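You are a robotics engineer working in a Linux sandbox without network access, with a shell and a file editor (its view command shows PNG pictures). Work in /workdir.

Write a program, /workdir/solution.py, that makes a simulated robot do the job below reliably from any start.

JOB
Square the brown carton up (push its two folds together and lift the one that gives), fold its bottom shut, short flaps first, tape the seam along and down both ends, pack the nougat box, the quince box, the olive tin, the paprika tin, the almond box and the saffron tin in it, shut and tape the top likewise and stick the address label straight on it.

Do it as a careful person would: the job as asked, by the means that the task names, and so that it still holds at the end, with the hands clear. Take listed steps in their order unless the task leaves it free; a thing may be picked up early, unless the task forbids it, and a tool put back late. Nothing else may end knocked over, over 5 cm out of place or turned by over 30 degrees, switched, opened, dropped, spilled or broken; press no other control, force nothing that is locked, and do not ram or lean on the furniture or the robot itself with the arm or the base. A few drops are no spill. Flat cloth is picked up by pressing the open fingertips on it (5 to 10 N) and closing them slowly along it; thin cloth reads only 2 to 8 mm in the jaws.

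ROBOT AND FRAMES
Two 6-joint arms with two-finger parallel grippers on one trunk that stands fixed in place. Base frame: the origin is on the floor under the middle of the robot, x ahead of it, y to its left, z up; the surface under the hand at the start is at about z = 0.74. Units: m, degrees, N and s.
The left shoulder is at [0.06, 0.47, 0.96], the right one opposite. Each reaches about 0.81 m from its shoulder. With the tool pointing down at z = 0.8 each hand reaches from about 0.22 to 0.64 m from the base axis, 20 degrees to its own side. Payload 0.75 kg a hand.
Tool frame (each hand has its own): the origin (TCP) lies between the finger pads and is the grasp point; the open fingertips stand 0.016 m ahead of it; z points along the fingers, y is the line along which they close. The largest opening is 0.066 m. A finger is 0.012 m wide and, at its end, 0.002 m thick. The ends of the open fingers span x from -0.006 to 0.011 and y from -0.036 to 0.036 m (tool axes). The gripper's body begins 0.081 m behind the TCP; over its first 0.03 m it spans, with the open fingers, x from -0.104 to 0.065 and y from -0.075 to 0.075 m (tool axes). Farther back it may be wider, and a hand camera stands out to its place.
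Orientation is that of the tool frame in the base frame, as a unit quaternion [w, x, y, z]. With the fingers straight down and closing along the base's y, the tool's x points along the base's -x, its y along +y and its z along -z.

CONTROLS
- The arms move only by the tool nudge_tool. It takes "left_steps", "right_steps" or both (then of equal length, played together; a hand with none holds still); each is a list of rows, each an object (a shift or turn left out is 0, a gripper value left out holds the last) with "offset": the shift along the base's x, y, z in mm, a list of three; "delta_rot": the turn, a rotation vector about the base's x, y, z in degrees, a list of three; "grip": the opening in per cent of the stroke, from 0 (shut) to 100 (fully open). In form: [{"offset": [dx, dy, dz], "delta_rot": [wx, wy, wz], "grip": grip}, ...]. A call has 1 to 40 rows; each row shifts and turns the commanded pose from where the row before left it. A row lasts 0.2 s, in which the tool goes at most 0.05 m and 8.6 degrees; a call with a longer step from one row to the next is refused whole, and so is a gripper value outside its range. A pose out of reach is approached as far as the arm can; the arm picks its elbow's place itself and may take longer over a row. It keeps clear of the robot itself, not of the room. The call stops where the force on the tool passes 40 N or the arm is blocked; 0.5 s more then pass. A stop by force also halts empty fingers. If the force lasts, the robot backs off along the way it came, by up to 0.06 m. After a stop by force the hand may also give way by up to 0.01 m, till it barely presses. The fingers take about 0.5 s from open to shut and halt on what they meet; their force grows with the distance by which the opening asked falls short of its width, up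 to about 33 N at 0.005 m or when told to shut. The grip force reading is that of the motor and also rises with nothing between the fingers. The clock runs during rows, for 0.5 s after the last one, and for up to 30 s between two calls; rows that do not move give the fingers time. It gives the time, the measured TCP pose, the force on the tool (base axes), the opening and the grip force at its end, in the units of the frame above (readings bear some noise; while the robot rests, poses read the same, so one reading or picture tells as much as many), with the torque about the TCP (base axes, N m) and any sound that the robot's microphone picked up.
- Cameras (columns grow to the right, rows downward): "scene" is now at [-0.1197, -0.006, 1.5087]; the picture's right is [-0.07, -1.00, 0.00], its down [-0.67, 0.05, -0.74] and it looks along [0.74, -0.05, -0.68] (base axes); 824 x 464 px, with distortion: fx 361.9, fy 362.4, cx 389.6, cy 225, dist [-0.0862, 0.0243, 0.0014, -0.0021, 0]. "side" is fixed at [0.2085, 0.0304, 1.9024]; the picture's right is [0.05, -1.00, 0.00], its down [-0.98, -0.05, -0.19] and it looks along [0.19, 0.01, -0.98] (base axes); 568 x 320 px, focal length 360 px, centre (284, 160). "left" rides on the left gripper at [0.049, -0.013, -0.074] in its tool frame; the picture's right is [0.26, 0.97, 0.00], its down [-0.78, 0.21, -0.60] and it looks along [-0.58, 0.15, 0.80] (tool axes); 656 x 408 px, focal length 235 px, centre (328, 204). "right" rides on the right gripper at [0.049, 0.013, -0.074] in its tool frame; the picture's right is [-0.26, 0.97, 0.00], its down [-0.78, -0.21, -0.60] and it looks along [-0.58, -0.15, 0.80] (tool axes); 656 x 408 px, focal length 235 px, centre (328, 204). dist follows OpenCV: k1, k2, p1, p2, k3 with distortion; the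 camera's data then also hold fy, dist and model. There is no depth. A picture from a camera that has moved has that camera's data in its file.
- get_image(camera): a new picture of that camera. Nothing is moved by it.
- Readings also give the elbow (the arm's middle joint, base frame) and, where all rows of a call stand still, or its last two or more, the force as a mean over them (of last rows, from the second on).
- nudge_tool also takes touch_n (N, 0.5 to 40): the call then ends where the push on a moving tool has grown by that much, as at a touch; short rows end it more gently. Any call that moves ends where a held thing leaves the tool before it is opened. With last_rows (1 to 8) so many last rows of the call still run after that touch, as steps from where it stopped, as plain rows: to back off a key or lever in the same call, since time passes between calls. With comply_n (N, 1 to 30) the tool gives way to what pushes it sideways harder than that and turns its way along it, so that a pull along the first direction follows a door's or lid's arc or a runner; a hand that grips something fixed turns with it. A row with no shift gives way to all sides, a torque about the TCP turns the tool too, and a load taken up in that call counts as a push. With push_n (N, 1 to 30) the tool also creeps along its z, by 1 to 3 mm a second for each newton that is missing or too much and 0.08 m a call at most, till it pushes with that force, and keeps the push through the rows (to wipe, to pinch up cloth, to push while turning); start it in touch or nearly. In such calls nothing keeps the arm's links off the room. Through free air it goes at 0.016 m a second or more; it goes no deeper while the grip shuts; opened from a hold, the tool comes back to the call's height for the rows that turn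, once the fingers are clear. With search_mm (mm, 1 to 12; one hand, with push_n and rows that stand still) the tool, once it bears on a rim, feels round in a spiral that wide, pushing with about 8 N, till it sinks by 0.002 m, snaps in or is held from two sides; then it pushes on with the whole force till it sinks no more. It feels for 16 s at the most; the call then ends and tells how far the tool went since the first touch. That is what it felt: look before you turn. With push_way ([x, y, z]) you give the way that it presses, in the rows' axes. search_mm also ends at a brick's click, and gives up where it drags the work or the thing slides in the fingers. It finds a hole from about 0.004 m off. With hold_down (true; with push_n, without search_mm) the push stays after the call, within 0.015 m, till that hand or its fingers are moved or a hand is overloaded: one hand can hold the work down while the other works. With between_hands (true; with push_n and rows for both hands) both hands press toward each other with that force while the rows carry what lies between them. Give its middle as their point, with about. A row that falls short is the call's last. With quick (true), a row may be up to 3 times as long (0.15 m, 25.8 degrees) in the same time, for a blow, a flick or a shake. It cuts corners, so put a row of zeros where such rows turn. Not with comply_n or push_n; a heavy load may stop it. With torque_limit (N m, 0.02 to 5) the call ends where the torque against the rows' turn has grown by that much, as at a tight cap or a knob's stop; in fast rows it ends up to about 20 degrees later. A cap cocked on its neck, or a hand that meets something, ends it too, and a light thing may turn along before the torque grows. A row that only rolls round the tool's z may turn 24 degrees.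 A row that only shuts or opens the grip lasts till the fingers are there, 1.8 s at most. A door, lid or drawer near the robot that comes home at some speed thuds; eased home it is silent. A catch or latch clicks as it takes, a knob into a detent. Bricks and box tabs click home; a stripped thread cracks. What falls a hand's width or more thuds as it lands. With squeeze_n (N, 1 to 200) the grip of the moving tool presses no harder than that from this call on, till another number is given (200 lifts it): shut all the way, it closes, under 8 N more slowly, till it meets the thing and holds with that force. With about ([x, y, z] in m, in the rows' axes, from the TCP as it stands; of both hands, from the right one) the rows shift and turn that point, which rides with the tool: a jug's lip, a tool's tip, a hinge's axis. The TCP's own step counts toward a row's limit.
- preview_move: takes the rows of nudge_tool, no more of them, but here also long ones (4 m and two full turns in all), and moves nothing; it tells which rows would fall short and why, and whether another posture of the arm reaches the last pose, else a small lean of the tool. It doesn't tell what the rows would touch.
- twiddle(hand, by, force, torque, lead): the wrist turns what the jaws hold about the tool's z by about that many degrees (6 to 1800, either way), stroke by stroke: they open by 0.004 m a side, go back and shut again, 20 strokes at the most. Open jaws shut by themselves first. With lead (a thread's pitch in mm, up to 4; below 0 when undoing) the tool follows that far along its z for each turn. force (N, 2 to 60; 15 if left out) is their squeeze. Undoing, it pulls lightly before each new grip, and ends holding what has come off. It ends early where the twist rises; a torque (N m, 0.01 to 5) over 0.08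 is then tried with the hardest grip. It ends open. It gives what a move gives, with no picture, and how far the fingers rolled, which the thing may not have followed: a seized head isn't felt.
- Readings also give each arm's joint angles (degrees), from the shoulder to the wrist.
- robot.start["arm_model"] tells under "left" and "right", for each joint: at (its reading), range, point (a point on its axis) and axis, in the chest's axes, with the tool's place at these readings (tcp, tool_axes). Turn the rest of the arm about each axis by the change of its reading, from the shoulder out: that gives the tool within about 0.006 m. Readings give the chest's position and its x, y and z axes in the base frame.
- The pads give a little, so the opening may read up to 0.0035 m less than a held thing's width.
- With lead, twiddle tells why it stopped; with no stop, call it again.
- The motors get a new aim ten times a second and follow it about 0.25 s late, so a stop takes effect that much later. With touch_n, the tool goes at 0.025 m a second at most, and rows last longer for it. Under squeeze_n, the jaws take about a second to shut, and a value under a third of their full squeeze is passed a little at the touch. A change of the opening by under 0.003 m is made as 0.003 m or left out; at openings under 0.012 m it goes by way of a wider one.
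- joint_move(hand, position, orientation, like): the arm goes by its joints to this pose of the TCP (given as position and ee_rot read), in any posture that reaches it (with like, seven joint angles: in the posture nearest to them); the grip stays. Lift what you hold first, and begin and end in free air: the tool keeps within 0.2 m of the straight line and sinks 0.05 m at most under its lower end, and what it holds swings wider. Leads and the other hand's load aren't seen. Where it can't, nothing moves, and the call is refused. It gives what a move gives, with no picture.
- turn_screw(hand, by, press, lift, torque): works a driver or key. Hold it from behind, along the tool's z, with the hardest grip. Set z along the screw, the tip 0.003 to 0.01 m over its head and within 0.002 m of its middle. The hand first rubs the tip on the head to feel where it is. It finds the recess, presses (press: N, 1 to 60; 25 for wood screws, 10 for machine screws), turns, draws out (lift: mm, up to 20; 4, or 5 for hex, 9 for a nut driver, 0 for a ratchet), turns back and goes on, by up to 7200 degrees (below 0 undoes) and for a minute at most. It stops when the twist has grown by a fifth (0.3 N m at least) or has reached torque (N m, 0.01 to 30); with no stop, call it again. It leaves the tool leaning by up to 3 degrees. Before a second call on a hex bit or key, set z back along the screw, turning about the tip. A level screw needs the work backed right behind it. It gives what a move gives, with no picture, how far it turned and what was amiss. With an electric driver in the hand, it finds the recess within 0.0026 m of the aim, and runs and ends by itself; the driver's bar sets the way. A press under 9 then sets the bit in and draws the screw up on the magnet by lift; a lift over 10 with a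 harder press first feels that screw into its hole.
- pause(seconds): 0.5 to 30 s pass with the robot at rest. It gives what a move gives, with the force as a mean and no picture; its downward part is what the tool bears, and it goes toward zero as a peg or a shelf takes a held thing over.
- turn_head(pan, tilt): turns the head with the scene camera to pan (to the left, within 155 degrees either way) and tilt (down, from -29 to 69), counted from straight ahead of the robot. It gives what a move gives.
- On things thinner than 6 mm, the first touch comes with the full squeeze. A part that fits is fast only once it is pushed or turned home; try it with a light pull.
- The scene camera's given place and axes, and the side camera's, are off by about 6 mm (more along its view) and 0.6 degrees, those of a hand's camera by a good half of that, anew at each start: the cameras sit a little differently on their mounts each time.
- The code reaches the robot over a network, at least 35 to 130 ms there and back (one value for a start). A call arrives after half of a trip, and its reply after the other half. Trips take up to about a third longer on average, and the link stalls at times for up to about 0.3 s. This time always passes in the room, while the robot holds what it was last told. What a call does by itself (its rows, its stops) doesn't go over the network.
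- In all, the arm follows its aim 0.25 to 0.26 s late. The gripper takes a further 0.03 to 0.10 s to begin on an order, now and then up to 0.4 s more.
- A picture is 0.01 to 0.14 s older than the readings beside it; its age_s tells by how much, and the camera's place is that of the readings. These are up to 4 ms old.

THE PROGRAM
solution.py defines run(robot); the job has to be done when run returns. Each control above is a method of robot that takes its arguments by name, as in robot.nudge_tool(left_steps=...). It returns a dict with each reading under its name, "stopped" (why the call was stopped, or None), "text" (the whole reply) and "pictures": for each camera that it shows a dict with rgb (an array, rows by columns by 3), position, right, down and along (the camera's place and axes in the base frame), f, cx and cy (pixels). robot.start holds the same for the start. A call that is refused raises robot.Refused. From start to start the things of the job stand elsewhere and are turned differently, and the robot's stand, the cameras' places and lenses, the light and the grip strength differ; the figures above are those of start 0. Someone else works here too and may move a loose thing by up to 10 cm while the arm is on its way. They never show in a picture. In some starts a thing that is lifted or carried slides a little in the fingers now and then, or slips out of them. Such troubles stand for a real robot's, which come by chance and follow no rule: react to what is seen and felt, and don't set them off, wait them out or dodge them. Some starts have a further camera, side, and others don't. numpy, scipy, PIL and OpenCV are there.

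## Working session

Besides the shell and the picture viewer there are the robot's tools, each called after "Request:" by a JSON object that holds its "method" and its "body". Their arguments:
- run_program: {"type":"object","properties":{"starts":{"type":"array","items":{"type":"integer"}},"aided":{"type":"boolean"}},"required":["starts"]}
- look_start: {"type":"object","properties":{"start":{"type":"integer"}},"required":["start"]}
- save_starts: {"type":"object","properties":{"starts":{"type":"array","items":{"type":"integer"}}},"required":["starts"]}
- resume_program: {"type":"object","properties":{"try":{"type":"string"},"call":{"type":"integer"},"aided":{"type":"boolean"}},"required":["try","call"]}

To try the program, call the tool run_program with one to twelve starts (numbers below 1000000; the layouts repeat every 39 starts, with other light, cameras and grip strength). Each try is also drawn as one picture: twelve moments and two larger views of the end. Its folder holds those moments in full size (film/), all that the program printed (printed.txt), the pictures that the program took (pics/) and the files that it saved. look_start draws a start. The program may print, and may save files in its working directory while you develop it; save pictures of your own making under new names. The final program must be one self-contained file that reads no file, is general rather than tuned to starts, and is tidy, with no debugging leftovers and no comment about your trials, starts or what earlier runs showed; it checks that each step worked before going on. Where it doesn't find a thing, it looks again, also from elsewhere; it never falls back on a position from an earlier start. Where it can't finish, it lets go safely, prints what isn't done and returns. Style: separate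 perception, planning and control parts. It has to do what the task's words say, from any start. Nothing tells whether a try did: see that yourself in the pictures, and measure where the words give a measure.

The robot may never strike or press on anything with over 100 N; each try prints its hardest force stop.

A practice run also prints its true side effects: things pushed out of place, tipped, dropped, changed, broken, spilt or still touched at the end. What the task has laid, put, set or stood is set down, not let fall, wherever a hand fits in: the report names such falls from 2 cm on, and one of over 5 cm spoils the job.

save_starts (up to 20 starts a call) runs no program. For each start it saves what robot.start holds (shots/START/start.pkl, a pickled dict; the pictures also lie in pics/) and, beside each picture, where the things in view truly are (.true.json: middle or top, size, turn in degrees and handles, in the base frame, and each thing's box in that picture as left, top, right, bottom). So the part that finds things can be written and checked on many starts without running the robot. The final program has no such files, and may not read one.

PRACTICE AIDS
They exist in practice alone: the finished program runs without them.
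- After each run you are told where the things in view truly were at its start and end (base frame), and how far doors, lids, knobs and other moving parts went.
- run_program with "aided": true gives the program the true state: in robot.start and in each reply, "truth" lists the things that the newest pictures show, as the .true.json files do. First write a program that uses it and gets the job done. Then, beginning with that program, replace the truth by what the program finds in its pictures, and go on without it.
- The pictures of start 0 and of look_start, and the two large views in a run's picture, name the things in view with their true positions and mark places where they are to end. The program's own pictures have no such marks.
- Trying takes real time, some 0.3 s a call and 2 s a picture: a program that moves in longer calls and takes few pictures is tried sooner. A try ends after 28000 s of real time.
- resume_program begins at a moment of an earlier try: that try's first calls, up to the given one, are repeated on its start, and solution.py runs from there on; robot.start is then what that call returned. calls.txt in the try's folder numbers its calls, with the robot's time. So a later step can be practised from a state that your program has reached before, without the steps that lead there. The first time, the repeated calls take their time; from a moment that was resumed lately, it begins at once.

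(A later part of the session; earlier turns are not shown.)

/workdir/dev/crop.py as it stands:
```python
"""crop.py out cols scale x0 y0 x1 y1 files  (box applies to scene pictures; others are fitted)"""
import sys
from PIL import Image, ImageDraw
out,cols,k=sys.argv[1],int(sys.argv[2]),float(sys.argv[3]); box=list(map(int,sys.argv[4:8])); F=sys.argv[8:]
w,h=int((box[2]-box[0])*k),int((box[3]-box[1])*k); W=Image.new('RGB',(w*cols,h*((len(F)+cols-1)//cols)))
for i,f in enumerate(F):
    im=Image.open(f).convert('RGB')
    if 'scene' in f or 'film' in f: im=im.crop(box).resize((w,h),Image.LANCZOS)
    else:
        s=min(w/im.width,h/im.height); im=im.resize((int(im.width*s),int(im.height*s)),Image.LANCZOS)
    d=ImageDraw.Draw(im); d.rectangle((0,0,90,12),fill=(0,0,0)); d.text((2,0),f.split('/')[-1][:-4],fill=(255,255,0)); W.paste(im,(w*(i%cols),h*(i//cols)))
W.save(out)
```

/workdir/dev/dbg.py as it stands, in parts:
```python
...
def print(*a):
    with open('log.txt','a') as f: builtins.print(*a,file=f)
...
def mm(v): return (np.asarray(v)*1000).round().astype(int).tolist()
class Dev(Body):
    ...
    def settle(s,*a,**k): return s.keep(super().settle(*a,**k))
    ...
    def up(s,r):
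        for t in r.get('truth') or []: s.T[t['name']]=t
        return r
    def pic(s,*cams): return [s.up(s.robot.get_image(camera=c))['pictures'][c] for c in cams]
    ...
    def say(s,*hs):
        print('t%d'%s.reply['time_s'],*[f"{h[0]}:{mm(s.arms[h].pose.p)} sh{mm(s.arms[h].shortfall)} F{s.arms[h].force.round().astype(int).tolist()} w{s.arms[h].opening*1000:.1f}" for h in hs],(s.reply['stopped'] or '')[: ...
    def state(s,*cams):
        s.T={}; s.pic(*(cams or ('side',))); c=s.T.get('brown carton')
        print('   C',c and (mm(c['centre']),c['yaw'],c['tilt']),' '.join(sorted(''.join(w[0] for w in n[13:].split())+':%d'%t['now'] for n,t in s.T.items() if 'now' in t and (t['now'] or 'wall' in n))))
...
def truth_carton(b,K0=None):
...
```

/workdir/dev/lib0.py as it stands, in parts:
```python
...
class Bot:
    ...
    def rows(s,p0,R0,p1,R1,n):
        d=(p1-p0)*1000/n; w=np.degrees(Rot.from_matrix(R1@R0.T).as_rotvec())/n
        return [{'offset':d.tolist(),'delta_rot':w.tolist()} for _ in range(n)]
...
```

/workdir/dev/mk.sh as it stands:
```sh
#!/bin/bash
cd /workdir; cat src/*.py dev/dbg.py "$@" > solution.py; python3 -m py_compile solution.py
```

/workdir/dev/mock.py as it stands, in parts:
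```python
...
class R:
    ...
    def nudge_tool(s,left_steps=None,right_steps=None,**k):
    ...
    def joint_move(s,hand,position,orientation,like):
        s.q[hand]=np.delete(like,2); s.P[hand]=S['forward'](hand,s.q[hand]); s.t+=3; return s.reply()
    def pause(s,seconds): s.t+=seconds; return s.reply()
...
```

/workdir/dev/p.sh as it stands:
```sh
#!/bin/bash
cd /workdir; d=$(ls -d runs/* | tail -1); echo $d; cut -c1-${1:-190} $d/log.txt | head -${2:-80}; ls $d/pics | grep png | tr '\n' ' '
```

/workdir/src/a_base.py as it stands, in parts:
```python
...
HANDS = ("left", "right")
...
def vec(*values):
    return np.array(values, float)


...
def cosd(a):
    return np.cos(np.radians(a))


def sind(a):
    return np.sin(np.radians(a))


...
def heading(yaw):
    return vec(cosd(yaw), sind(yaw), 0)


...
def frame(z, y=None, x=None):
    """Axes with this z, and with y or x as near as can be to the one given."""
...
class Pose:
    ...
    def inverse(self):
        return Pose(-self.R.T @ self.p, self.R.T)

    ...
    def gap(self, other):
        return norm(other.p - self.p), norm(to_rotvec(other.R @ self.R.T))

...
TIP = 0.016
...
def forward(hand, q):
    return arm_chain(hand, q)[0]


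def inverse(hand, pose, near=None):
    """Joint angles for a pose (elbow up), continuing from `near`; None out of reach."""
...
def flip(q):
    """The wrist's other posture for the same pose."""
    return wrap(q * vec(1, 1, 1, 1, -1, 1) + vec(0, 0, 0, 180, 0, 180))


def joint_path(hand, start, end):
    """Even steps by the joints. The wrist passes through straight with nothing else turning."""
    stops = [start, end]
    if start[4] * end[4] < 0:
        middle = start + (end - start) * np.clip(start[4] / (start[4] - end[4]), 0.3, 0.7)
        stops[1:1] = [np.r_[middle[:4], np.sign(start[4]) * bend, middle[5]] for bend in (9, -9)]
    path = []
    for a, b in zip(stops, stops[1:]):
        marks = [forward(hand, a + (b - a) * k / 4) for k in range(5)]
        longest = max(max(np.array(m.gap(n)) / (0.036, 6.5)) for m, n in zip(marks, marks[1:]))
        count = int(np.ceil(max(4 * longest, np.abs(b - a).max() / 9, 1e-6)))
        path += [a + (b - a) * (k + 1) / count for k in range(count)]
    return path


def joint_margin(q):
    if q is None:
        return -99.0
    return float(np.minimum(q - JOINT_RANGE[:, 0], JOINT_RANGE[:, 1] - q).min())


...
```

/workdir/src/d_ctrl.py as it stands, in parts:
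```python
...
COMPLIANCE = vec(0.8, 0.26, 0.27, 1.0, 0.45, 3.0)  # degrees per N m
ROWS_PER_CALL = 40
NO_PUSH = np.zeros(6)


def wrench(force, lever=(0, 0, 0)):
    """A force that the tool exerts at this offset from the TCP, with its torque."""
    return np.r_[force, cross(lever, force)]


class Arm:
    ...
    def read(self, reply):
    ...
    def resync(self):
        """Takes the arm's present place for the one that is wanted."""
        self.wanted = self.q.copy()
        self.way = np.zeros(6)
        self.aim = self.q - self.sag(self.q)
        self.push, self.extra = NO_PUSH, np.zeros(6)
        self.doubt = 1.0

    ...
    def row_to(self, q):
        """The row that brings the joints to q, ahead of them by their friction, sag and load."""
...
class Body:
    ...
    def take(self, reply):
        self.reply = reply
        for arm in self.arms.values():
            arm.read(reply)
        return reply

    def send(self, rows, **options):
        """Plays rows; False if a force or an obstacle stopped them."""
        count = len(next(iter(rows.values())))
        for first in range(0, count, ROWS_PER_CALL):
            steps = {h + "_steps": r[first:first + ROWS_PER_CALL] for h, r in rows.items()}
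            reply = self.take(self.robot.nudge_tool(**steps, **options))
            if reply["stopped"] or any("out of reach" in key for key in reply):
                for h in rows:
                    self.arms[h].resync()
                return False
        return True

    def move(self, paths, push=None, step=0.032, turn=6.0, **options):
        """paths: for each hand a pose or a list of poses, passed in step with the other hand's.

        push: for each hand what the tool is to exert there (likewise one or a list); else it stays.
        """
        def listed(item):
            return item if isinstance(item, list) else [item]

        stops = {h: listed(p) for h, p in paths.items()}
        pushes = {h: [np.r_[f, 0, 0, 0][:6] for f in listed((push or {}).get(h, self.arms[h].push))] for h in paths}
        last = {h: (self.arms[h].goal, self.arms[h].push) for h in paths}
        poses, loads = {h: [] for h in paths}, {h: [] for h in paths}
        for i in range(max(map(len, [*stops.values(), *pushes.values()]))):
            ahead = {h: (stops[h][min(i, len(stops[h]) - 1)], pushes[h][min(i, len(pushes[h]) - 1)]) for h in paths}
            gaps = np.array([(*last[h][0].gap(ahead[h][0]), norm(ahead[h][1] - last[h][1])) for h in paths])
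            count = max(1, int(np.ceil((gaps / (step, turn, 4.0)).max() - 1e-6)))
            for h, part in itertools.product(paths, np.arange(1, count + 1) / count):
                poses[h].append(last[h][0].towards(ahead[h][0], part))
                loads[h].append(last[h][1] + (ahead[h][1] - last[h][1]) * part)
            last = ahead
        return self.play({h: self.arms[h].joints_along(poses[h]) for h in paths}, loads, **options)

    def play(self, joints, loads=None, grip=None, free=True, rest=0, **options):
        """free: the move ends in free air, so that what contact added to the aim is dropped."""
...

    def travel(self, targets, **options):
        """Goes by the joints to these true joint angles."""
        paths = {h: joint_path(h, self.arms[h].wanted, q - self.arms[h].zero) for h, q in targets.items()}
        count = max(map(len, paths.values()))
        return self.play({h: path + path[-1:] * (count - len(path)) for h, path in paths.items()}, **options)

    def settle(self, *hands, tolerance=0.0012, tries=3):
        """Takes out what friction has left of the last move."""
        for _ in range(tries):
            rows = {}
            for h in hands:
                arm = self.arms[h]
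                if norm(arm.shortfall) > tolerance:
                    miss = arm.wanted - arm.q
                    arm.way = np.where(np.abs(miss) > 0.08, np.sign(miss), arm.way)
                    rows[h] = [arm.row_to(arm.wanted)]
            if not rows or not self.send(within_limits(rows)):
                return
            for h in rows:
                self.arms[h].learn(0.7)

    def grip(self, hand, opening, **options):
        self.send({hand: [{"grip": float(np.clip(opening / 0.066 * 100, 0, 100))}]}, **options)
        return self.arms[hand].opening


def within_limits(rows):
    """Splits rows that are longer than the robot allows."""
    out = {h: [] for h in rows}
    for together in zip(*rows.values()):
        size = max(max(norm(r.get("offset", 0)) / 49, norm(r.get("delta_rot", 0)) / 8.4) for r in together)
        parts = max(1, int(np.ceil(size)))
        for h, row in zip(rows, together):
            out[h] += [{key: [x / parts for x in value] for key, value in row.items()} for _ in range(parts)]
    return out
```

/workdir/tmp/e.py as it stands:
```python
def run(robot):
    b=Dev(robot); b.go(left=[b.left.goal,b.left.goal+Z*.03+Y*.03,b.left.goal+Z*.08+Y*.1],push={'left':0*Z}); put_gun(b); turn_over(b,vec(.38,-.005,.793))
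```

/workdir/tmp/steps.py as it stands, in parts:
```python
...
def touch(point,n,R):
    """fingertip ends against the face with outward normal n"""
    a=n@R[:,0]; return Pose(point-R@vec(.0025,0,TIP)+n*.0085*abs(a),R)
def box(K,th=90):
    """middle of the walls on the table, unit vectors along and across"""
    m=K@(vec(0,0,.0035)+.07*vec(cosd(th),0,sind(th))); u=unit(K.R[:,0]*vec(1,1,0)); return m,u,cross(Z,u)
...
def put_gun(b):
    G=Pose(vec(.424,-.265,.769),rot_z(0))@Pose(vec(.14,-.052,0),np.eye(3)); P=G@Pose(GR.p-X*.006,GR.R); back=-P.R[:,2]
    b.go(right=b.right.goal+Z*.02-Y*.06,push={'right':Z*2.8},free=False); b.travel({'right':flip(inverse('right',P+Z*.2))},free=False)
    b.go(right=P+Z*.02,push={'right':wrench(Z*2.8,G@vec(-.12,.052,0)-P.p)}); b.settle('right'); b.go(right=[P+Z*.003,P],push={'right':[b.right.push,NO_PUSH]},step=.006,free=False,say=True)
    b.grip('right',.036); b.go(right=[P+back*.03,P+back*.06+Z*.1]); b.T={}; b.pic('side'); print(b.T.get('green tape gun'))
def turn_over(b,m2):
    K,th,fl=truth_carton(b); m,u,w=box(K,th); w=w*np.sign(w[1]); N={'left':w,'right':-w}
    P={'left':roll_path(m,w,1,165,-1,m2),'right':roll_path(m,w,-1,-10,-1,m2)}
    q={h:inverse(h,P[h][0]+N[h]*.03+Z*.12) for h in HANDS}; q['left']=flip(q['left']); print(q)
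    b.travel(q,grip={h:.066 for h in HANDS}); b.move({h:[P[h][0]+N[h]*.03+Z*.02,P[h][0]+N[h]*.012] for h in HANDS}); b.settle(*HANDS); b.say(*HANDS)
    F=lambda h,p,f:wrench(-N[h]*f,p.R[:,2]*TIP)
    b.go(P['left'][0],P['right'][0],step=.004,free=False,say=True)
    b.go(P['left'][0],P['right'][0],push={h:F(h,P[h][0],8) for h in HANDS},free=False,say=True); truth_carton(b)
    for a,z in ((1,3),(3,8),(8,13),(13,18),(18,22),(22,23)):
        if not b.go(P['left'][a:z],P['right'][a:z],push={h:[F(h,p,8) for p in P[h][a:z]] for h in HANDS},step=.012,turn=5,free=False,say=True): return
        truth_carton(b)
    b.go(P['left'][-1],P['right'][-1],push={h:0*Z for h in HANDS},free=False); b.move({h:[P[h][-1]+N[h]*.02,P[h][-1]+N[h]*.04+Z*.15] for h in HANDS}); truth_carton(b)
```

```bash
cd /workdir && cat > dev/st.py <<'EOF'
import sys,pickle,glob,numpy as np
np.set_printoptions(precision=1,suppress=True,linewidth=200)
A=pickle.load(open(glob.glob(f'/workdir/runs/{sys.argv[1]}*/state.pkl')[0],'rb')); h=sys.argv[2]
for t,v in A.items():
    if float(sys.argv[3])<=t<=float(sys.argv[4]): a=v[0][h]; print(round(t,1),'q',a['q'],'w-q',a['wanted']-a['q'],'aim-q',a['aim']-a['q'],'F',a['force'],a['torque']*100)
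EOF
python3 dev/st.py 059 right 325 341
```

```text
327.4 q [ 66.2 -33.7 132.4  40.   27.3  76.9] w-q [-0.4  0.2  0.6  1.4 -0.4 -1.1] aim-q [-0.7 -0.5 -1.2  1.4 -0.5 -1. ] F [-0.4 -0.1 -5.7] [-6. 21.  1.]
328.4 q [ 55.  -45.4 135.1  41.9  42.   74.4] w-q [-0.9  0.1  0.2  0.8 -0.1 -1.3] aim-q [-1.2 -0.4 -0.2  1.6 -0.2 -1.7] F [ 0.1  2.1 -2.6] [-8. 23. -7.]
331.4 q [ 50.1 -27.3 132.6  76.3   2.2  -6.2] w-q [0. 0. 0. 0. 0. 0.] aim-q [ 0.  -0.4 -0.8  0.  -0.1  0. ] F [-1.5 -2.1 -4.6] [-7. 25.  2.]
334.7 q [ 46.3  20.7 139.7  63.  -30.1 -26.3] w-q [   0.4    1.1   -0.5 -178.5   60.2  179.8] aim-q [   0.3   -0.5   -0.9 -175.7   57.8  176.5] F [-1.8 -2.4 -2.3] [-5. 30. -1.]
337.2 q [ 46.7  21.9 139.2  57.6 -37.2 -21.2] w-q [   0.    -0.1   -0.  -173.1   67.2  174.8] aim-q [   0.3   -1.8   -0.  -171.4   65.8  173.2] F [ 2.3  1.5 -5.9] [-10.  36.   2.]
338.7 q [ 46.7  27.3 138.3  52.6 -41.7 -14.6] w-q [   0.1   -0.9    0.3 -173.8   73.5  174.9] aim-q [   0.4   -1.1   -0.4 -174.1   73.9  175.3] F [-0.9  0.1 -1.9] [-13.  34.  -1.]
339.7 q [ 46.7  27.3 138.3  52.  -42.4 -14. ] w-q [   0.    -0.9    0.3 -173.2   74.1  174.3] aim-q [   0.3   -1.1   -0.4 -173.4   74.6  174.7] F [-1.9 -0.6  0.6] [-4.  8.  2.]
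```

```bash
cd /workdir && python3 - <<'EOF'
s=open('src/a_base.py').read()
a=s.index('def joint_path'); z=s.index('def joint_margin')
s=s[:a]+'''def joint_path(hand, start, end):
    """Even steps by the joints."""
    marks = [forward(hand, start + (end - start) * k / 4) for k in range(5)]
    longest = max(max(np.array(m.gap(n)) / (0.036, 6.5)) for m, n in zip(marks, marks[1:]))
    count = int(np.ceil(max(4 * longest, np.abs(end - start).max() / 9, 1e-6)))
    return [start + (end - start) * (k + 1) / count for k in range(count)]


'''+s[z:]
open('src/a_base.py','w').write(s)
s=open('src/d_ctrl.py').read()
a=s.index('    def travel'); z=s.index('    def settle')
s=s[:a]+'''    def travel(self, targets, **options):
        """Goes by the joints to these true joint angles."""
        ends = {h: q - self.arms[h].zero for h, q in targets.items()}
        for h, end in ends.items():
            start = self.arms[h].wanted
            if start[4] * end[4] < 0:
                middle = start + (end - start) * np.clip(start[4] / (start[4] - end[4]), 0.3, 0.7)
                middle[4] = np.sign(start[4]) * WRIST_BEND
                if not (self.play({h: joint_path(h, start, middle)}) and self.bend_over(h)):
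                    return False
        paths = {h: joint_path(h, self.arms[h].wanted, end) for h, end in ends.items()}
        count = max(map(len, paths.values()))
        return self.play({h: path + path[-1:] * (count - len(path)) for h, path in paths.items()}, **options)

    def bend_over(self, hand):
        """Bends the wrist through straight to its other side, which rows cannot be trusted to do."""
        arm = self.arms[hand]
        arm.row_to(arm.wanted * vec(1, 1, 1, 1, -1, 1))
        aim = forward(hand, arm.aim)
        try:
            reply = self.robot.joint_move(hand=hand, position=aim.p.tolist(), like=np.insert(arm.aim, 2, 0).tolist(),
                                          orientation=np.roll(Rotation.from_matrix(aim.R).as_quat(), 1).tolist())
        except self.robot.Refused:
            arm.resync()
            return False
        return self.followed(self.take(reply), [hand])

    def followed(self, reply, hands):
        """Whether the arms did as told; if not, they go on from where they are."""
        astray = any(abs(self.arms[h].q[3] - self.arms[h].wanted[3]) > 60 for h in hands)
        if not (astray or reply["stopped"] or any("out of reach" in key for key in reply)):
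            return True
        for h in hands:
            self.arms[h].resync()
        return False

'''+s[z:]
a=s.index('        for first in range(0, count, ROWS'); z=s.index('    def move(')
s=s[:a]+'''        for first in range(0, count, ROWS_PER_CALL):
            steps = {h + "_steps": r[first:first + ROWS_PER_CALL] for h, r in rows.items()}
            reply = self.take(self.robot.nudge_tool(**steps, **options))
            if reply["stopped"]:
                break
        return self.followed(reply, rows)

'''+s[z:]
s=s.replace("ROWS_PER_CALL = 40\n","ROWS_PER_CALL = 40\nWRIST_BEND = 12\n")
open('src/d_ctrl.py','w').write(s)
s=open('tmp/steps.py').read()
s=s.replace("q={h:inverse(h,P[h][0]+N[h]*.03+Z*.12) for h in HANDS}; q['left']=flip(q['left']); print(q)\n    b.travel(q,grip={h:.066 for h in HANDS}); b.move({h:[P[h][0]+N[h]*.03+Z*.02,P[h][0]+N[h]*.012] for h in HANDS})",
"q={h:inverse(h,P[h][0]+N[h]*.035+Z*.01) for h in HANDS}; q['left']=flip(q['left']); print(q)\n    up={h:q[h]-vec(0,14,8,0,0,0) for h in HANDS}; print([mm(forward(h,up[h]).p) for h in HANDS]); print(b.travel(up,grip={h:.066 for h in HANDS}),b.travel(q)); b.move({h:P[h][0]+N[h]*.012 for h in HANDS})")
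s=s.replace("b.travel({'right':flip(inverse('right',P+Z*.2))},free=False)","print(b.travel({'right':flip(inverse('right',P+Z*.2))},free=False),b.right.q)")
open('tmp/steps.py','w').write(s)
EOF
dev/mk.sh tmp/steps.py tmp/e.py && python3 dev/mock.py 17 ".371,-.017,28,-1" 058; grep -v '^t\|^  ' /tmp/mock/log.txt | cut -c1-150
```

```text
mock ok 33 calls 59 s hull {} []
True [  46.5  -10.1  129.2  127.2  -39.6 -100.1]
{'name': 'green tape gun', 'centre': [0.424, -0.265, 0.769], 'yaw': 0.0, 'tilt': 0, 'foot_top_z': [0, 0]}
{'left': array([ 58.4,  18.2, 136.6,   7.9, -35. , 158.7]), 'right': array([22.7, 40.3, 89.5, 65.6, 70.2, 43.1])}
[[335, 54, 1023], [467, -114, 1016]]
True True
```

Request:
{"method": "resume_program", "body": {"try": "058_start17", "call": 226, "aided": true}}

```text
start 17: the program ran to its end; ended at 378 s after 40 calls; force stops 1, the hardest at 50 N; side effects: parcel is still touched; parcel back is still touched; picture: runs/060_start17/film.png
truly, at the start (base frame, m): brown carton middle [0.406, 0.068, 0.742], turned -90.0 degrees; nougat box middle [0.415, 0.449, 0.762], turned 79.0 degrees; brown carton inside top [0.363, 0.068, 0.813], turned -90.0 degrees; quince box middle [0.484, 0.383, 0.767], turned 79.0 degrees; olive tin middle [0.503, 0.485, 0.765], turned 79.0 degrees; paprika tin middle [0.56, 0.358, 0.77], turned 79.0 degrees; almond box middle [0.582, 0.469, 0.768], turned 79.0 degrees; saffron tin middle [0.634, 0.401, 0.762], turned 79.0 degrees; address label middle [0.437, -0.415, 0.815], turned -90.0 degrees; brown carton back bottom flap middle [0.322, -0.072, 0.751], turned to 0.0 degrees (shut 90.0, open 0.0); brown carton front bottom flap middle [0.322, 0.068, 0.742], turned to 0.0 degrees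 (shut 90.0, open 0.0); brown carton left bottom flap middle [0.326, 0.103, 0.748], turned to 0.0 degrees (shut 90.0, open 0.0); brown carton back wall middle [0.405, -0.072, 0.751], turned to 178.0 degrees (shut 90.0, open 0.0); brown carton left wall middle [0.406, 0.103, 0.748], turned to 2.0 degrees (shut 90.0, open 0.0); goods board middle [0.513, 0.43, 0.745], turned 79.0 degrees; brown carton back top flap middle [0.489, -0.072, 0.751], turned to 0.0 degrees (shut 90.0, open 0.0)
truly, at the end (base frame, m): brown carton middle [0.389, 0.078, 0.859], turned -150.0 degrees; nougat box middle [0.415, 0.449, 0.762], turned 79.0 degrees; brown carton inside top [0.425, 0.015, 0.901], turned -150.0 degrees; quince box middle [0.484, 0.383, 0.767], turned 79.0 degrees; olive tin middle [0.503, 0.485, 0.765], turned 79.0 degrees; paprika tin middle [0.56, 0.358, 0.77], turned 79.0 degrees; almond box middle [0.582, 0.469, 0.768], turned 79.0 degrees; saffron tin middle [0.634, 0.401, 0.762], turned 79.0 degrees; address label middle [0.437, -0.415, 0.815], turned -90.0 degrees; brown carton back bottom flap middle [0.437, -0.019, 0.907], turned to 90.2 degrees (shut 90.0, open 0.0); brown carton front bottom flap middle [0.407, 0.047, 0.907], turned to 90.3 degrees (shut 90.0, open 0.0); brown carton back wall middle [0.455, -0.05, 0.859], turned to 92.8 degrees (shut 90.0, open 0.0); brown carton right bottom flap middle [0.361, -0.023, 0.903], turned to 90.0 degrees (shut 90.0, open 0.0); brown carton right wall middle [0.329, -0.039, 0.859], turned to 87.2 degrees (shut 90.0, open 0.0); brown carton front top flap middle [0.389, 0.079, 0.775], turned to -2.3 degrees (shut 90.0, open 0.0); brown carton left bottom flap middle [0.483, 0.05, 0.903], turned to 90.0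 degrees (shut 90.0, open 0.0)
truly, parts that move: brown carton back bottom flap turns from 90 (shut) to 0 (open) degrees: 0 at the start, 0 to 90.3 on the way, 90.2 at the end; brown carton front bottom flap turns from 90 (shut) to 0 (open) degrees: 0 at the start, 0 to 90.3 on the way, 90.3 at the end; brown carton left bottom flap turns from 90 (shut) to 0 (open) degrees: 0 at the start, 0 to 90 on the way, 90 at the end; brown carton back wall turns from 90 (shut) to 0 (open) degrees: 178 at the start, 92.8 to 178 on the way, 92.8 at the end; brown carton left wall turns from 90 (shut) to 0 (open) degrees: 2 at the start, 2 to 2 on the way, 2 at the end; brown carton back top flap turns from 90 (shut) to 0 (open) degrees: 0 at the start, 0 to 0.7 on the way, 0.5 at the end; brown carton right bottom flap turns from 90 (shut) to 0 (open) degrees: 90 at the start, 90 to 90 on the way, 90 at the end; brown carton right wall turns from 90 (shut) to 0 (open) degrees: 87.2 at the start, 87.2 to 87.2 on the way, 87.2 at the end
```

```bash
cd /workdir && dev/p.sh
```

```text
runs/060_start17
True [ 46.9  -9.6 130.7 127.4 -39.7 -99.5]
t340 r:[379, -280, 765] sh[1, -1, 0] F[-2, -1, 2] w21.8  
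{'name': 'green tape gun', 'centre': [0.422, -0.264, 0.769], 'size': [0.307, 0.125, 0.058], 'yaw': 3.0, 'tilt': 0, 'foot_top_z': [0.74, 0.798], 'handles': [[0.329, -0.286, 0.769]]}
   K mid [372, -16, 858] u -152 v [-0.0, 0.0, -1.0] th 87.2 bb:90 fb:90 lb:90 rb:90 err 1 7
{'left': array([ 58.5,  18.3, 136.7,   8.6, -35.2, 158.4]), 'right': array([22.8, 40.8, 88.5, 65.3, 70.6, 43.4])}
[[335, 54, 1022], [469, -113, 1016]]
True True
t359 l:[322, 75, 844] sh[-1, 0, 1] F[-1, 3, 2] w66.0 r:[421, -109, 844] sh[0, 1, 1] F[-3, -2, 1] w65.8  
t360 l:[327, 66, 843] sh[0, -1, 1] F[-1, 2, 2] w66.0 r:[416, -97, 844] sh[-1, -1, 1] F[1, 0, 0] w65.8  
t361 l:[325, 64, 842] sh[2, 0, 3] F[-5, 9, 1] w66.0 r:[415, -96, 843] sh[0, -2, 2] F[6, -7, 0] w65.8  
   K mid [371, -15, 859] u -152 v [0.0, 0.0, -1.0] th 87.2 bb:90 fb:90 lb:90 rb:90 err 1 8
t363 l:[324, 62, 904] sh[3, 3, -2] F[-5, 7, -3] w66.0 r:[415, -96, 905] sh[0, -1, -2] F[4, -7, -3] w65.8  
   K mid [371, -15, 859] u -151 v [-0.0, -0.0, -1.0] th 87.2 bb:90 fb:90 lb:90 rb:90 err 1 8
t367 l:[323, 62, 913] sh[6, 4, -5] F[-5, 7, 4] w65.5 r:[417, -94, 911] sh[-2, 0, -2] F[1, -11, 3] w65.8  
   K mid [377, -11, 859] u -149 v [0.0, -0.0, -1.0] th 87.2 bb:90 fb:90 lb:90 rb:90 err 1 8
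t371 l:[337, 71, 913] sh[2, 1, -2] F[-6, 7, -2] w65.8 r:[424, -86, 912] sh[0, -1, -2] F[0, -8, 3] w65.5  
   K mid [405, 7, 858] u -153 v [-0.0, -0.0, -1.0] th 87.2 bb:90 fb:90 lb:90 rb:90 err 1 8
t374 l:[340, 74, 918] sh[-2, -1, -2] F[-2, 6, -1] w66.0 r:[422, -82, 916] sh[2, -2, -1] F[8, -3, -2] w65.8  
   K mid [412, 14, 859] u -153 v [-0.0, -0.0, -1.0] th 87.2 bb:90 fb:90 lb:90 rb:90 err 1 8
t378 l:[338, 68, 903] sh[0, 0, 0] F[1, -1, 0] w66.0 r:[428, -87, 920] sh[0, 0, 0] F[0, -2, 0] w65.8 stopped in row 13 (right hand): the force on the tool passed its limit at 50 N (the readin
269_scene.png 283_side.png 284_side.png 285_scene.png 296_side.png 297_scene.png 299_side.png 300_scene.png 302_side.png 303_scene.png 305_side.png 306_scene.png 308_side.png 309_scene.png 
```

```bash
cd /workdir && python3 dev/crop.py /tmp/m.png 3 3 300 90 460 220 runs/060_start17/pics/{297,300,303}_scene.png; python3 dev/st.py 060 left 358 368
```

```text
358.2 q [ 58.1  22.6 131.3   9.9 -33.  156.2] w-q [ 0.1  0.   0.2 -0.1 -0.5  0.4] aim-q [ 0.3 -0.3 -0.9  0.1 -0.3 -0.2] F [-0.7  2.4  1.4] [-3. -4.  2.]
359.0 q [ 58.1  22.7 131.2   9.9 -33.  156.2] w-q [ 0.1 -0.   0.2 -0.1 -0.5  0.4] aim-q [ 0.3 -0.3 -0.8  0.1 -0.3 -0.1] F [-0.9  3.1  2.1] [ 0. -2.  1.]
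360.1 q [ 58.2  23.8 128.8  10.2 -31.7 156.2] w-q [ 0.2  0.  -0.   0.1 -0.4 -0.2] aim-q [ 0.4 -0.3 -1.   0.3 -0.3 -0.6] F [-1.   1.9  1.8] [-4. -3.  0.]
361.5 q [ 58.7  24.  128.7  11.1 -31.6 155.4] w-q [-0.4 -0.2  0.1 -0.8 -0.4  0.6] aim-q [ 0.2 -0.7 -1.7 -0.8 -0.8  0.2] F [-5.   9.4  0.9] [ -5.  -1. -16.]
363.5 q [ 58.9  13.3 128.1  15.5 -21.2 149.8] w-q [-0.6  0.3  0.2 -0.9 -0.3  1.5] aim-q [ 0.  -1.5 -1.7 -0.9 -0.6  1.1] F [-4.9  7.1 -2.9] [  3.  -2. -26.]
367.3 q [ 62.1  24.1 133.7  15.6 -62.3 107.6] w-q [-0.8  0.4 -0.1  0.3  0.6 -0.4] aim-q [-0.8  0.  -0.7 -0.3 -0.1 -0.8] F [-4.7  7.1  4.4] [ 12.  33. -21.]
```

View /tmp/m.png

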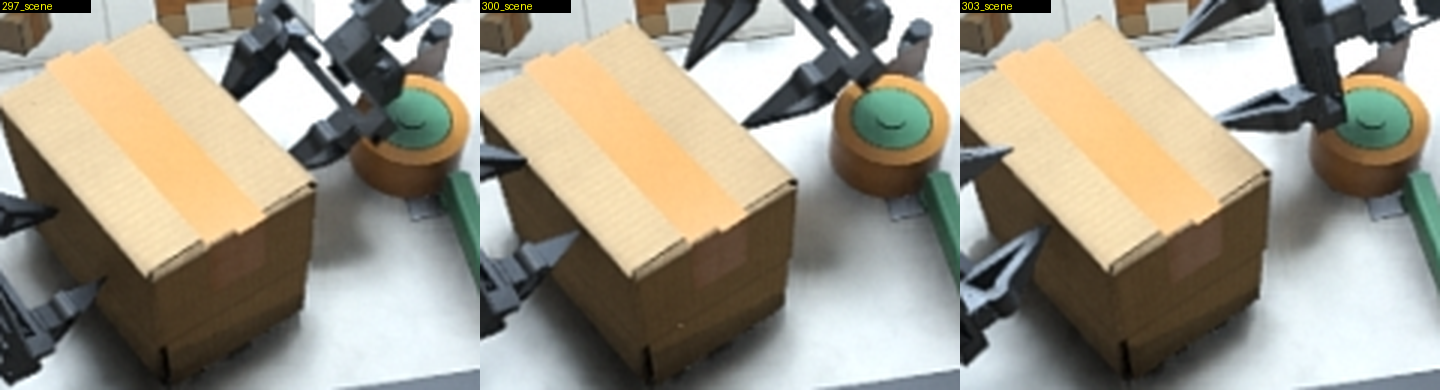

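```bash
cd /workdir && grep -n "36[01]\.[0-9] s" runs/060_start17/calls.txt; cat > tmp/e.py <<'EOF'
def run(robot):
    b=Dev(robot); w=heading(118); N={'left':w,'right':-w}; P={h:b.arms[h].goal for h in HANDS}
    def z():
        b.T={}; b.pic('scene'); return [round(t['centre'][2]*1000) for n,t in b.T.items() if n.startswith('brown') and 'flap' not in n and 'inside' not in n]
    for f in (8,14,22):
        b.move(P,push={h:wrench(-N[h]*f,P[h].R[:,2]*TIP) for h in HANDS},free=False)
        for dz in (0,.005,.01,.02):
            b.move({h:P[h]+Z*dz for h in HANDS},step=.004,free=False,rest=2); b.say(*HANDS); print('   ',f,dz,z())
        robot.pause(seconds=5); print(z())
        b.move(P,step=.005,free=False)
EOF
dev/mk.sh tmp/steps.py tmp/e.py && python3 dev/mock.py 17 ".371,-.017,28,-1" 060 362
```

```text
250:250 360.1 s nudge_tool
251:251 361.5 s nudge_tool
252:252 361.6 s get_image
253:253 361.7 s get_image
mock ok 22 calls 38 s hull {} []
```

Request:
{"method": "resume_program", "body": {"try": "060_start17", "call": 251, "aided": true}}

```text
start 17: the program ran to its end; ended at 404 s after 36 calls; force stops 0; side effects: parcel back is still touched; picture: runs/061_start17/film.png
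truly, at the start (base frame, m): brown carton middle [0.406, 0.068, 0.742], turned -90.0 degrees; nougat box middle [0.415, 0.449, 0.762], turned 79.0 degrees; brown carton inside top [0.363, 0.068, 0.813], turned -90.0 degrees; quince box middle [0.484, 0.383, 0.767], turned 79.0 degrees; olive tin middle [0.503, 0.485, 0.765], turned 79.0 degrees; paprika tin middle [0.56, 0.358, 0.77], turned 79.0 degrees; almond box middle [0.582, 0.469, 0.768], turned 79.0 degrees; saffron tin middle [0.634, 0.401, 0.762], turned 79.0 degrees; address label middle [0.437, -0.415, 0.815], turned -90.0 degrees; brown carton back bottom flap middle [0.322, -0.072, 0.751], turned to 0.0 degrees (shut 90.0, open 0.0); brown carton front bottom flap middle [0.322, 0.068, 0.742], turned to 0.0 degrees (shut 90.0, open 0.0); brown carton left bottom flap middle [0.326, 0.103, 0.748], turned to 0.0 degrees (shut 90.0, open 0.0); brown carton back wall middle [0.405, -0.072, 0.751], turned to 178.0 degrees (shut 90.0, open 0.0); brown carton left wall middle [0.406, 0.103, 0.748], turned to 2.0 degrees (shut 90.0, open 0.0); goods board middle [0.513, 0.43, 0.745], turned 79.0 degrees; brown carton back top flap middle [0.489, -0.072, 0.751], turned to 0.0 degrees (shut 90.0, open 0.0)
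truly, at the end (base frame, m): brown carton middle [0.34, 0.049, 0.859], turned -152.0 degrees; nougat box middle [0.415, 0.449, 0.762], turned 79.0 degrees; brown carton inside top [0.374, -0.014, 0.901], turned -152.0 degrees; quince box middle [0.484, 0.383, 0.767], turned 79.0 degrees; olive tin middle [0.503, 0.485, 0.765], turned 79.0 degrees; paprika tin middle [0.56, 0.358, 0.77], turned 79.0 degrees; almond box middle [0.582, 0.469, 0.768], turned 79.0 degrees; saffron tin middle [0.634, 0.401, 0.762], turned 79.0 degrees; address label middle [0.437, -0.415, 0.815], turned -90.0 degrees; brown carton back wall middle [0.403, -0.08, 0.859], turned to 92.7 degrees (shut 90.0, open 0.0); brown carton back top flap middle [0.403, -0.08, 0.775], turned to 0.3 degrees (shut 90.0, open 0.0); brown carton front top flap middle [0.34, 0.049, 0.775], turned to 0.1 degrees (shut 90.0, open 0.0); brown carton back bottom flap middle [0.386, -0.049, 0.907], turned to 90.2 degrees (shut 90.0, open 0.0); brown carton front bottom flap middle [0.357, 0.018, 0.907], turned to 90.2 degrees (shut 90.0, open 0.0); brown carton right bottom flap middle [0.31, -0.051, 0.903], turned to 89.9 degrees (shut 90.0, open 0.0); brown carton left bottom flap middle [0.433, 0.02, 0.903], turned to 89.9 degrees (shut 90.0, open 0.0)
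truly, parts that move: brown carton back bottom flap turns from 90 (shut) to 0 (open) degrees: 0 at the start, 0 to 90.3 on the way, 90.2 at the end; brown carton front bottom flap turns from 90 (shut) to 0 (open) degrees: 0 at the start, 0 to 90.3 on the way, 90.2 at the end; brown carton left bottom flap turns from 90 (shut) to 0 (open) degrees: 0 at the start, 0 to 90 on the way, 89.9 at the end; brown carton back wall turns from 90 (shut) to 0 (open) degrees: 178 at the start, 92.7 to 178 on the way, 92.7 at the end; brown carton left wall turns from 90 (shut) to 0 (open) degrees: 2 at the start, 2 to 2 on the way, 2 at the end; brown carton back top flap turns from 90 (shut) to 0 (open) degrees: 0 at the start, 0 to 0.7 on the way, 0.3 at the end; brown carton right bottom flap turns from 90 (shut) to 0 (open) degrees: 90 at the start, 89.9 to 90 on the way, 89.9 at the end; brown carton right wall turns from 90 (shut) to 0 (open) degrees: 87.2 at the start, 87.2 to 87.2 on the way, 87.2 at the end
```

```bash
cd /workdir && dev/p.sh
```

```text
runs/061_start17
t363 l:[325, 64, 842] sh[2, 1, 2] F[-5, 10, -1] w66.0 r:[415, -96, 842] sh[0, -1, 2] F[6, -9, 1] w65.8  
    8 0 [859, 859]
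t365 l:[326, 63, 852] sh[1, 2, -3] F[-5, 9, -3] w66.0 r:[415, -97, 849] sh[0, 0, 0] F[6, -9, -2] w65.8  
    8 0.005 [859, 859]
t366 l:[326, 63, 857] sh[1, 2, -2] F[-3, 7, -2] w66.0 r:[415, -98, 855] sh[0, 0, 0] F[8, -8, -2] w65.8  
    8 0.01 [860, 859]
t368 l:[325, 63, 866] sh[1, 2, -1] F[-4, 7, -2] w66.0 r:[415, -98, 864] sh[0, 0, 0] F[7, -8, -2] w65.8  
    8 0.02 [859, 859]
[859, 859]
t377 l:[323, 62, 846] sh[3, 3, -2] F[-9, 16, 2] w66.0 r:[416, -97, 842] sh[-1, 0, 2] F[6, -16, 2] w65.8  
    14 0 [860, 859]
t379 l:[325, 62, 852] sh[2, 3, -3] F[-6, 14, -3] w66.0 r:[415, -97, 849] sh[0, 0, 0] F[9, -14, -2] w65.8  
    14 0.005 [860, 859]
t380 l:[324, 62, 856] sh[2, 3, -2] F[-8, 13, -3] w66.0 r:[415, -97, 856] sh[0, -1, -1] F[12, -13, -2] w65.8  
    14 0.01 [860, 859]
t382 l:[324, 62, 866] sh[3, 3, -2] F[-6, 13, -3] w66.0 r:[415, -98, 864] sh[0, 0, 1] F[9, -14, -2] w65.8  
    14 0.02 [860, 859]
[860, 859]
t392 l:[327, 65, 841] sh[-1, -1, 3] F[0, -1, 2] w66.0 r:[416, -97, 846] sh[-1, 0, -1] F[-2, -1, 0] w65.8  
    22 0 [859, 859]
t393 l:[328, 67, 848] sh[-2, -2, 1] F[0, -1, -2] w66.0 r:[416, -97, 850] sh[-1, 0, -1] F[3, 2, -2] w65.8  
    22 0.005 [859, 859]
t395 l:[328, 66, 853] sh[-2, -2, 2] F[1, -2, -3] w66.0 r:[416, -97, 854] sh[-1, -1, 0] F[2, 1, -2] w65.8  
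    22 0.01 [859, 859]
t396 l:[328, 67, 863] sh[-2, -2, 2] F[2, -2, -3] w66.0 r:[416, -97, 864] sh[-1, 0, 1] F[0, 0, -2] w65.8  
    22 0.02 [859, 859]
[859, 859]
300_scene.png 302_scene.png 304_scene.png 306_scene.png 308_scene.png 312_scene.png 314_scene.png 316_scene.png 318_scene.png 320_scene.png 324_scene.png 326_scene.png 328_scene.png 330_scene.png 332_scene.png 
```

```bash
cd /workdir && cat > tmp/e.py <<'EOF'
def run(robot):
    b=Dev(robot); w=heading(118); u=heading(28); N={'left':w,'right':-w}; P={h:b.arms[h].goal for h in HANDS}
    def z(tag):
        b.T={}; b.pic('scene'); b.say(*HANDS); print('   ',tag,[mm(t['centre']) for n,t in b.T.items() if n.startswith('brown') and 'flap' not in n and 'inside' not in n][:2])
    def clamp(P,f): return b.move(P,push={h:wrench(-N[h]*f,P[h].R[:,2]*TIP) for h in HANDS},free=False)
    z('start'); b.move({h:P[h]+u*.015 for h in HANDS},step=.005,free=False); z('along'); b.move(P,step=.005,free=False); z('back')
    b.move({h:P[h]+Z*.045 for h in HANDS},step=.046,free=False); z('fast'); b.move(P,step=.01,free=False); clamp(P,0)
    K,th,fl=truth_carton(b); m,_,_=box(K,th)
    for tilt,g in ((3,.066),(3,0)):
        Q={h:touch(m+N[h]*.073,N[h],frame(-N[h]*cosd(tilt)-Z*sind(tilt),y=P[h].R[:,1])) for h in HANDS}
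        b.move({h:[b.arms[h].goal+N[h]*.012,Q[h]+N[h]*.012] for h in HANDS},grip={h:g for h in HANDS}); b.settle(*HANDS); b.move(Q,step=.004,free=False); clamp(Q,8); z('clamped')
        b.move({h:Q[h]+Z*.02 for h in HANDS},step=.01,free=False); z('lift'); robot.pause(seconds=3); z('later'); b.move(Q,step=.01,free=False); clamp(Q,0)
EOF
dev/mk.sh tmp/steps.py tmp/e.py && python3 dev/mock.py 17 ".371,-.017,28,-1" 060 362
```

```text
mock ok 26 calls 27 s hull {(6, 'left'): [0.33, 0.08, 0.85], (6, 'right'): [0.41, -0.1, 0.84], (8, 'left'): [0.33, 0.08, 0.85], (8, 'right'): [0.41, -0.1, 0.84], (9, 'left'): [0.33, 0.08, 0.86], (10, 'left'): [0.33, 0.07, 0.85], (10, 'right'): [0.4, -0.1, 0.85], (11, 'left'): [0.34, 0.06, 0.85], (11, 'right'): [0.39, -0.08, 0.85], (14, 'left'): [0.34, 0.06, 0.85], (14, 'right'): [0.38, -0.07, 0.85], (15, 'left'): [0.34, 0.06, 0.85], (15, 'right'): [0.39, -0.08, 0.84], (16, 'left'): [0.33, 0.08, 0.86], (16, 'right'): [0.41, -0.1, 0.84], (17, 'left'): [0.33, 0.07, 0.85], (18, 'right'): [0.41, -0.1, 0.84], (19, 'left'): [0.33, 0.07, 0.85], (20, 'left'): [0.33, 0.07, 0.85], (20, 'right'): [0.4, -0.1, 0.85], (21, 'left'): [0.34, 0.06, 0.85], (21, 'right'): [0.39, -0.08, 0.85], (24, 'left'): [0.34, 0.06, 0.86], (24, 'right'): [0.38, -0.07, 0.85], (25, 'left'): [0.34, 0.06, 0.86], (25, 'right'): [0.39, -0.08, 0.84]} []
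```

Request:
{"method": "resume_program", "body": {"try": "060_start17", "call": 251, "aided": true}}

```text
start 17: the program ran to its end; ended at 397 s after 33 calls; force stops 4, the hardest at 52 N; side effects: pc gun is still touched; picture: runs/062_start17/film.png
truly, at the start (base frame, m): brown carton middle [0.406, 0.068, 0.742], turned -90.0 degrees; nougat box middle [0.415, 0.449, 0.762], turned 79.0 degrees; brown carton inside top [0.363, 0.068, 0.813], turned -90.0 degrees; quince box middle [0.484, 0.383, 0.767], turned 79.0 degrees; olive tin middle [0.503, 0.485, 0.765], turned 79.0 degrees; paprika tin middle [0.56, 0.358, 0.77], turned 79.0 degrees; almond box middle [0.582, 0.469, 0.768], turned 79.0 degrees; saffron tin middle [0.634, 0.401, 0.762], turned 79.0 degrees; address label middle [0.437, -0.415, 0.815], turned -90.0 degrees; brown carton back bottom flap middle [0.322, -0.072, 0.751], turned to 0.0 degrees (shut 90.0, open 0.0); brown carton front bottom flap middle [0.322, 0.068, 0.742], turned to 0.0 degrees (shut 90.0, open 0.0); brown carton left bottom flap middle [0.326, 0.103, 0.748], turned to 0.0 degrees (shut 90.0, open 0.0); brown carton back wall middle [0.405, -0.072, 0.751], turned to 178.0 degrees (shut 90.0, open 0.0); brown carton left wall middle [0.406, 0.103, 0.748], turned to 2.0 degrees (shut 90.0, open 0.0); goods board middle [0.513, 0.43, 0.745], turned 79.0 degrees; brown carton back top flap middle [0.489, -0.072, 0.751], turned to 0.0 degrees (shut 90.0, open 0.0)
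truly, at the end (base frame, m): brown carton middle [0.342, 0.047, 0.859], turned -152.0 degrees; nougat box middle [0.415, 0.449, 0.762], turned 79.0 degrees; brown carton inside top [0.376, -0.016, 0.901], turned -152.0 degrees; quince box middle [0.484, 0.383, 0.767], turned 79.0 degrees; olive tin middle [0.503, 0.485, 0.765], turned 79.0 degrees; paprika tin middle [0.56, 0.358, 0.77], turned 79.0 degrees; almond box middle [0.582, 0.469, 0.768], turned 79.0 degrees; saffron tin middle [0.634, 0.401, 0.762], turned 79.0 degrees; address label middle [0.437, -0.415, 0.815], turned -90.0 degrees; brown carton back wall middle [0.404, -0.082, 0.859], turned to 92.8 degrees (shut 90.0, open 0.0); brown carton back bottom flap middle [0.387, -0.051, 0.907], turned to 90.3 degrees (shut 90.0, open 0.0); brown carton front bottom flap middle [0.359, 0.016, 0.907], turned to 90.3 degrees (shut 90.0, open 0.0); brown carton front top flap middle [0.342, 0.047, 0.775], turned to 0.1 degrees (shut 90.0, open 0.0); brown carton left bottom flap middle [0.435, 0.017, 0.903], turned to 90.0 degrees (shut 90.0, open 0.0); brown carton right bottom flap middle [0.311, -0.052, 0.903], turned to 90.0 degrees (shut 90.0, open 0.0); brown carton back top flap middle [0.403, -0.082, 0.775], turned to 0.7 degrees (shut 90.0, open 0.0)
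truly, parts that move: brown carton back bottom flap turns from 90 (shut) to 0 (open) degrees: 0 at the start, 0 to 90.3 on the way, 90.3 at the end; brown carton front bottom flap turns from 90 (shut) to 0 (open) degrees: 0 at the start, 0 to 90.3 on the way, 90.3 at the end; brown carton left bottom flap turns from 90 (shut) to 0 (open) degrees: 0 at the start, 0 to 90 on the way, 90 at the end; brown carton back wall turns from 90 (shut) to 0 (open) degrees: 178 at the start, 92.8 to 178 on the way, 92.8 at the end; brown carton left wall turns from 90 (shut) to 0 (open) degrees: 2 at the start, 2 to 2 on the way, 2 at the end; brown carton back top flap turns from 90 (shut) to 0 (open) degrees: 0 at the start, 0 to 0.7 on the way, 0.7 at the end; brown carton front top flap turns from 90 (shut) to 0 (open) degrees: 0.1 at the start, 0.1 to 0.1 on the way, 0.1 at the end; brown carton right bottom flap turns from 90 (shut) to 0 (open) degrees: 90 at the start, 90 to 90 on the way, 90 at the end
```

```bash
cd /workdir && dev/p.sh
```

```text
runs/062_start17
t361 l:[325, 64, 842] sh[2, 1, 2] F[-5, 10, 0] w66.0 r:[415, -96, 842] sh[0, -1, 2] F[5, -8, -1] w65.8  
    start [[340, 50, 859], [402, -80, 859]]
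t362 l:[338, 71, 843] sh[2, 1, 1] F[-6, 9, 1] w66.0 r:[428, -89, 844] sh[0, -1, 0] F[1, -9, 1] w65.8  
    along [[340, 50, 859], [403, -79, 859]]
t364 l:[327, 65, 843] sh[0, 0, 1] F[-3, 5, -2] w66.0 r:[415, -96, 845] sh[0, -2, -1] F[8, -6, -2] w65.8  
    back [[340, 50, 859], [403, -79, 859]]
t365 l:[326, 64, 891] sh[1, 0, -2] F[-4, 8, -1] w66.0 r:[416, -95, 891] sh[-1, -3, -2] F[4, -7, -2] w65.8  
    fast [[340, 50, 859], [403, -79, 859]]
   K mid [372, -15, 859] u -152 v [0.0, 0.0, -1.0] th 87.2 bb:90 fb:90 lb:90 rb:90 err 1 8
t376 l:[331, 62, 855] sh[0, 0, 0] F[-1, 0, 0] w66.0 r:[439, -99, 903] sh[0, 0, 0] F[-3, 0, 6] w65.8 stopped in row 2 (right hand): the force on the tool passed its limit at 40 N (the reading
    clamped [[342, 47, 859], [404, -82, 859]]
t377 l:[330, 66, 874] sh[0, -1, 3] F[2, -2, -3] w66.0 r:[436, -100, 903] sh[-22, 6, -26] F[10, 1, 24] w65.8  
    lift [[342, 47, 859], [404, -82, 859]]
t377 l:[330, 66, 874] sh[0, -1, 3] F[2, -2, -3] w66.0 r:[436, -100, 903] sh[-22, 6, -26] F[10, 1, 24] w65.8  
    later [[342, 47, 859], [404, -82, 859]]
t389 l:[329, 64, 855] sh[0, 0, 0] F[1, 0, 1] w0.0 r:[435, -91, 902] sh[0, 0, 0] F[-2, -2, 4] w0.0 stopped in row 2 (right hand): the force on the tool passed its limit at 42 N (the reading 
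    clamped [[342, 47, 859], [404, -82, 859]]
t391 l:[329, 66, 875] sh[1, -1, 2] F[1, -2, -2] w0.0 r:[430, -92, 902] sh[-15, -2, -26] F[10, 4, 22] w0.0  
    lift [[342, 47, 859], [404, -82, 859]]
t391 l:[329, 66, 875] sh[1, -1, 2] F[1, -2, -2] w0.0 r:[430, -92, 902] sh[-15, -2, -26] F[10, 4, 22] w0.0  
    later [[342, 47, 859], [404, -82, 859]]
298_scene.png 300_scene.png 302_scene.png 304_scene.png 307_side.png 308_scene.png 313_scene.png 315_scene.png 317_scene.png 324_scene.png 326_scene.png 328_scene.png 
```

```bash
cd /workdir && grep -il "drag" runs/*/solution.py runs/*/log.txt runs/*/printed.txt 2>/dev/null | tr '\n' ' '; for r in 015 016 017 018 019; do echo "== $r"; d=$(ls -d runs/${r}_*); awk '/^def run/{f=1} f' $d/solution.py | cut -c1-210 | head -9;  done
```

```text
== 015
def run(robot):
    b=Bot(robot); rng=np.random.default_rng(1); D=[]
    for h,s in (('left',1),('right',-1)):
        p=np.array([0.33,s*0.3,1.0]); b.upd(robot.joint_move(hand=h,position=p.tolist(),orientation=R2q(DOWN))); b.cmd[h]=(p,DOWN)
    def rec(r): D.append({h:(b.cmd[h],r[h+'_joint angles'],r[h+'_position'],r[h+'_ee_rot'],r[h+'_ft_force']) for h in HANDS}|{'stop':r['stopped'],'t':r['time_s']})
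    rec(b.last)
    def ok(h,p,R):
        for f in np.linspace(0,1,8):
            pp=b.cmd[h][0]*(1-f)+p*f; RR=vr(rv(R@b.cmd[h][1].T)*f)@b.cmd[h][1]; q=ik(h,pp,RR)
== 016
def run(robot):
    b=Bot(robot); rng=np.random.default_rng(2); D=[]
    for h,s in (('left',1),('right',-1)):
        p=np.array([0.33,s*0.3,1.0]); b.upd(robot.joint_move(hand=h,position=p.tolist(),orientation=R2q(DOWN))); b.cmd[h]=(p,DOWN)
    def ok(h,p,R):
        for f in np.linspace(0,1,8):
            pp=b.cmd[h][0]*(1-f)+p*f; RR=vr(rv(R@b.cmd[h][1].T)*f)@b.cmd[h][1]; q=ik(h,pp,RR)
            if margin(q)<5 or q[4]<20: return False
        return True
== 017
def run(robot):
    b=Bot(robot); rng=np.random.default_rng(2); D=[]
    for h,s in (('left',1),('right',-1)):
        p=np.array([0.33,s*0.3,1.0]); b.upd(robot.joint_move(hand=h,position=p.tolist(),orientation=R2q(DOWN))); b.cmd[h]=(p,DOWN)
    def ok(h,p,R):
        for f in np.linspace(0,1,8):
            pp=b.cmd[h][0]*(1-f)+p*f; RR=vr(rv(R@b.cmd[h][1].T)*f)@b.cmd[h][1]; q=ik(h,pp,RR)
            if margin(q)<5 or q[4]<20: return False
        return True
== 018
def run(robot):
    b=Dev(robot); rng=np.random.default_rng(1); E=[]
    b.go(Pose([.33,.3,1.0],DOWN),Pose([.33,-.3,1.0],DOWN),say=True)
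    for i in range(40):
        T={}
        for h,s in (('left',1),('right',-1)):
            while True:
                if i%4==0:
                    P=Pose([rng.uniform(0.28,0.46),s*rng.uniform(0.16,0.36),rng.uniform(0.89,1.0)],rot(heading(rng.uniform(0,360)),rng.uniform(0,30))@rot(Z,rng.uniform(-60,60))@DOWN)
== 019
def run(robot):
    b=Dev(robot); C,u,v=cf(b)
    b.go(Pose([.33,.3,1.0],DOWN),Pose([.33,-.3,1.0],DOWN))
    R=frame(-Z*cosd(10)+u*sind(10),y=-u)
    P=at_tips(C+u*0.0+Z*0.009,R)
    b.go(P+Z*0.05); b.go(P+Z*0.01); b.go(P-Z*0.009,free=False,say=True)
    b.go(P-Z*0.009-u*0.075-v*0.015,free=False,say=True,step=0.015); b.go(b.left.goal+Z*0.09); 
    b.go(Pose([.33,.3,0.95],DOWN)); b.state('side','left'); C,u,v=cf(b)
    RL=frame(-Z*cosd(15)+u*sind(15),y=v)awk: warning: command line argument `runs/015_start17' is a directory: skipped
awk: warning: command line argument `runs/016_start17' is a directory: skipped
awk: warning: command line argument `runs/016_start3' is a directory: skipped
awk: warning: command line argument `runs/017_start17' is a directory: skipped
```

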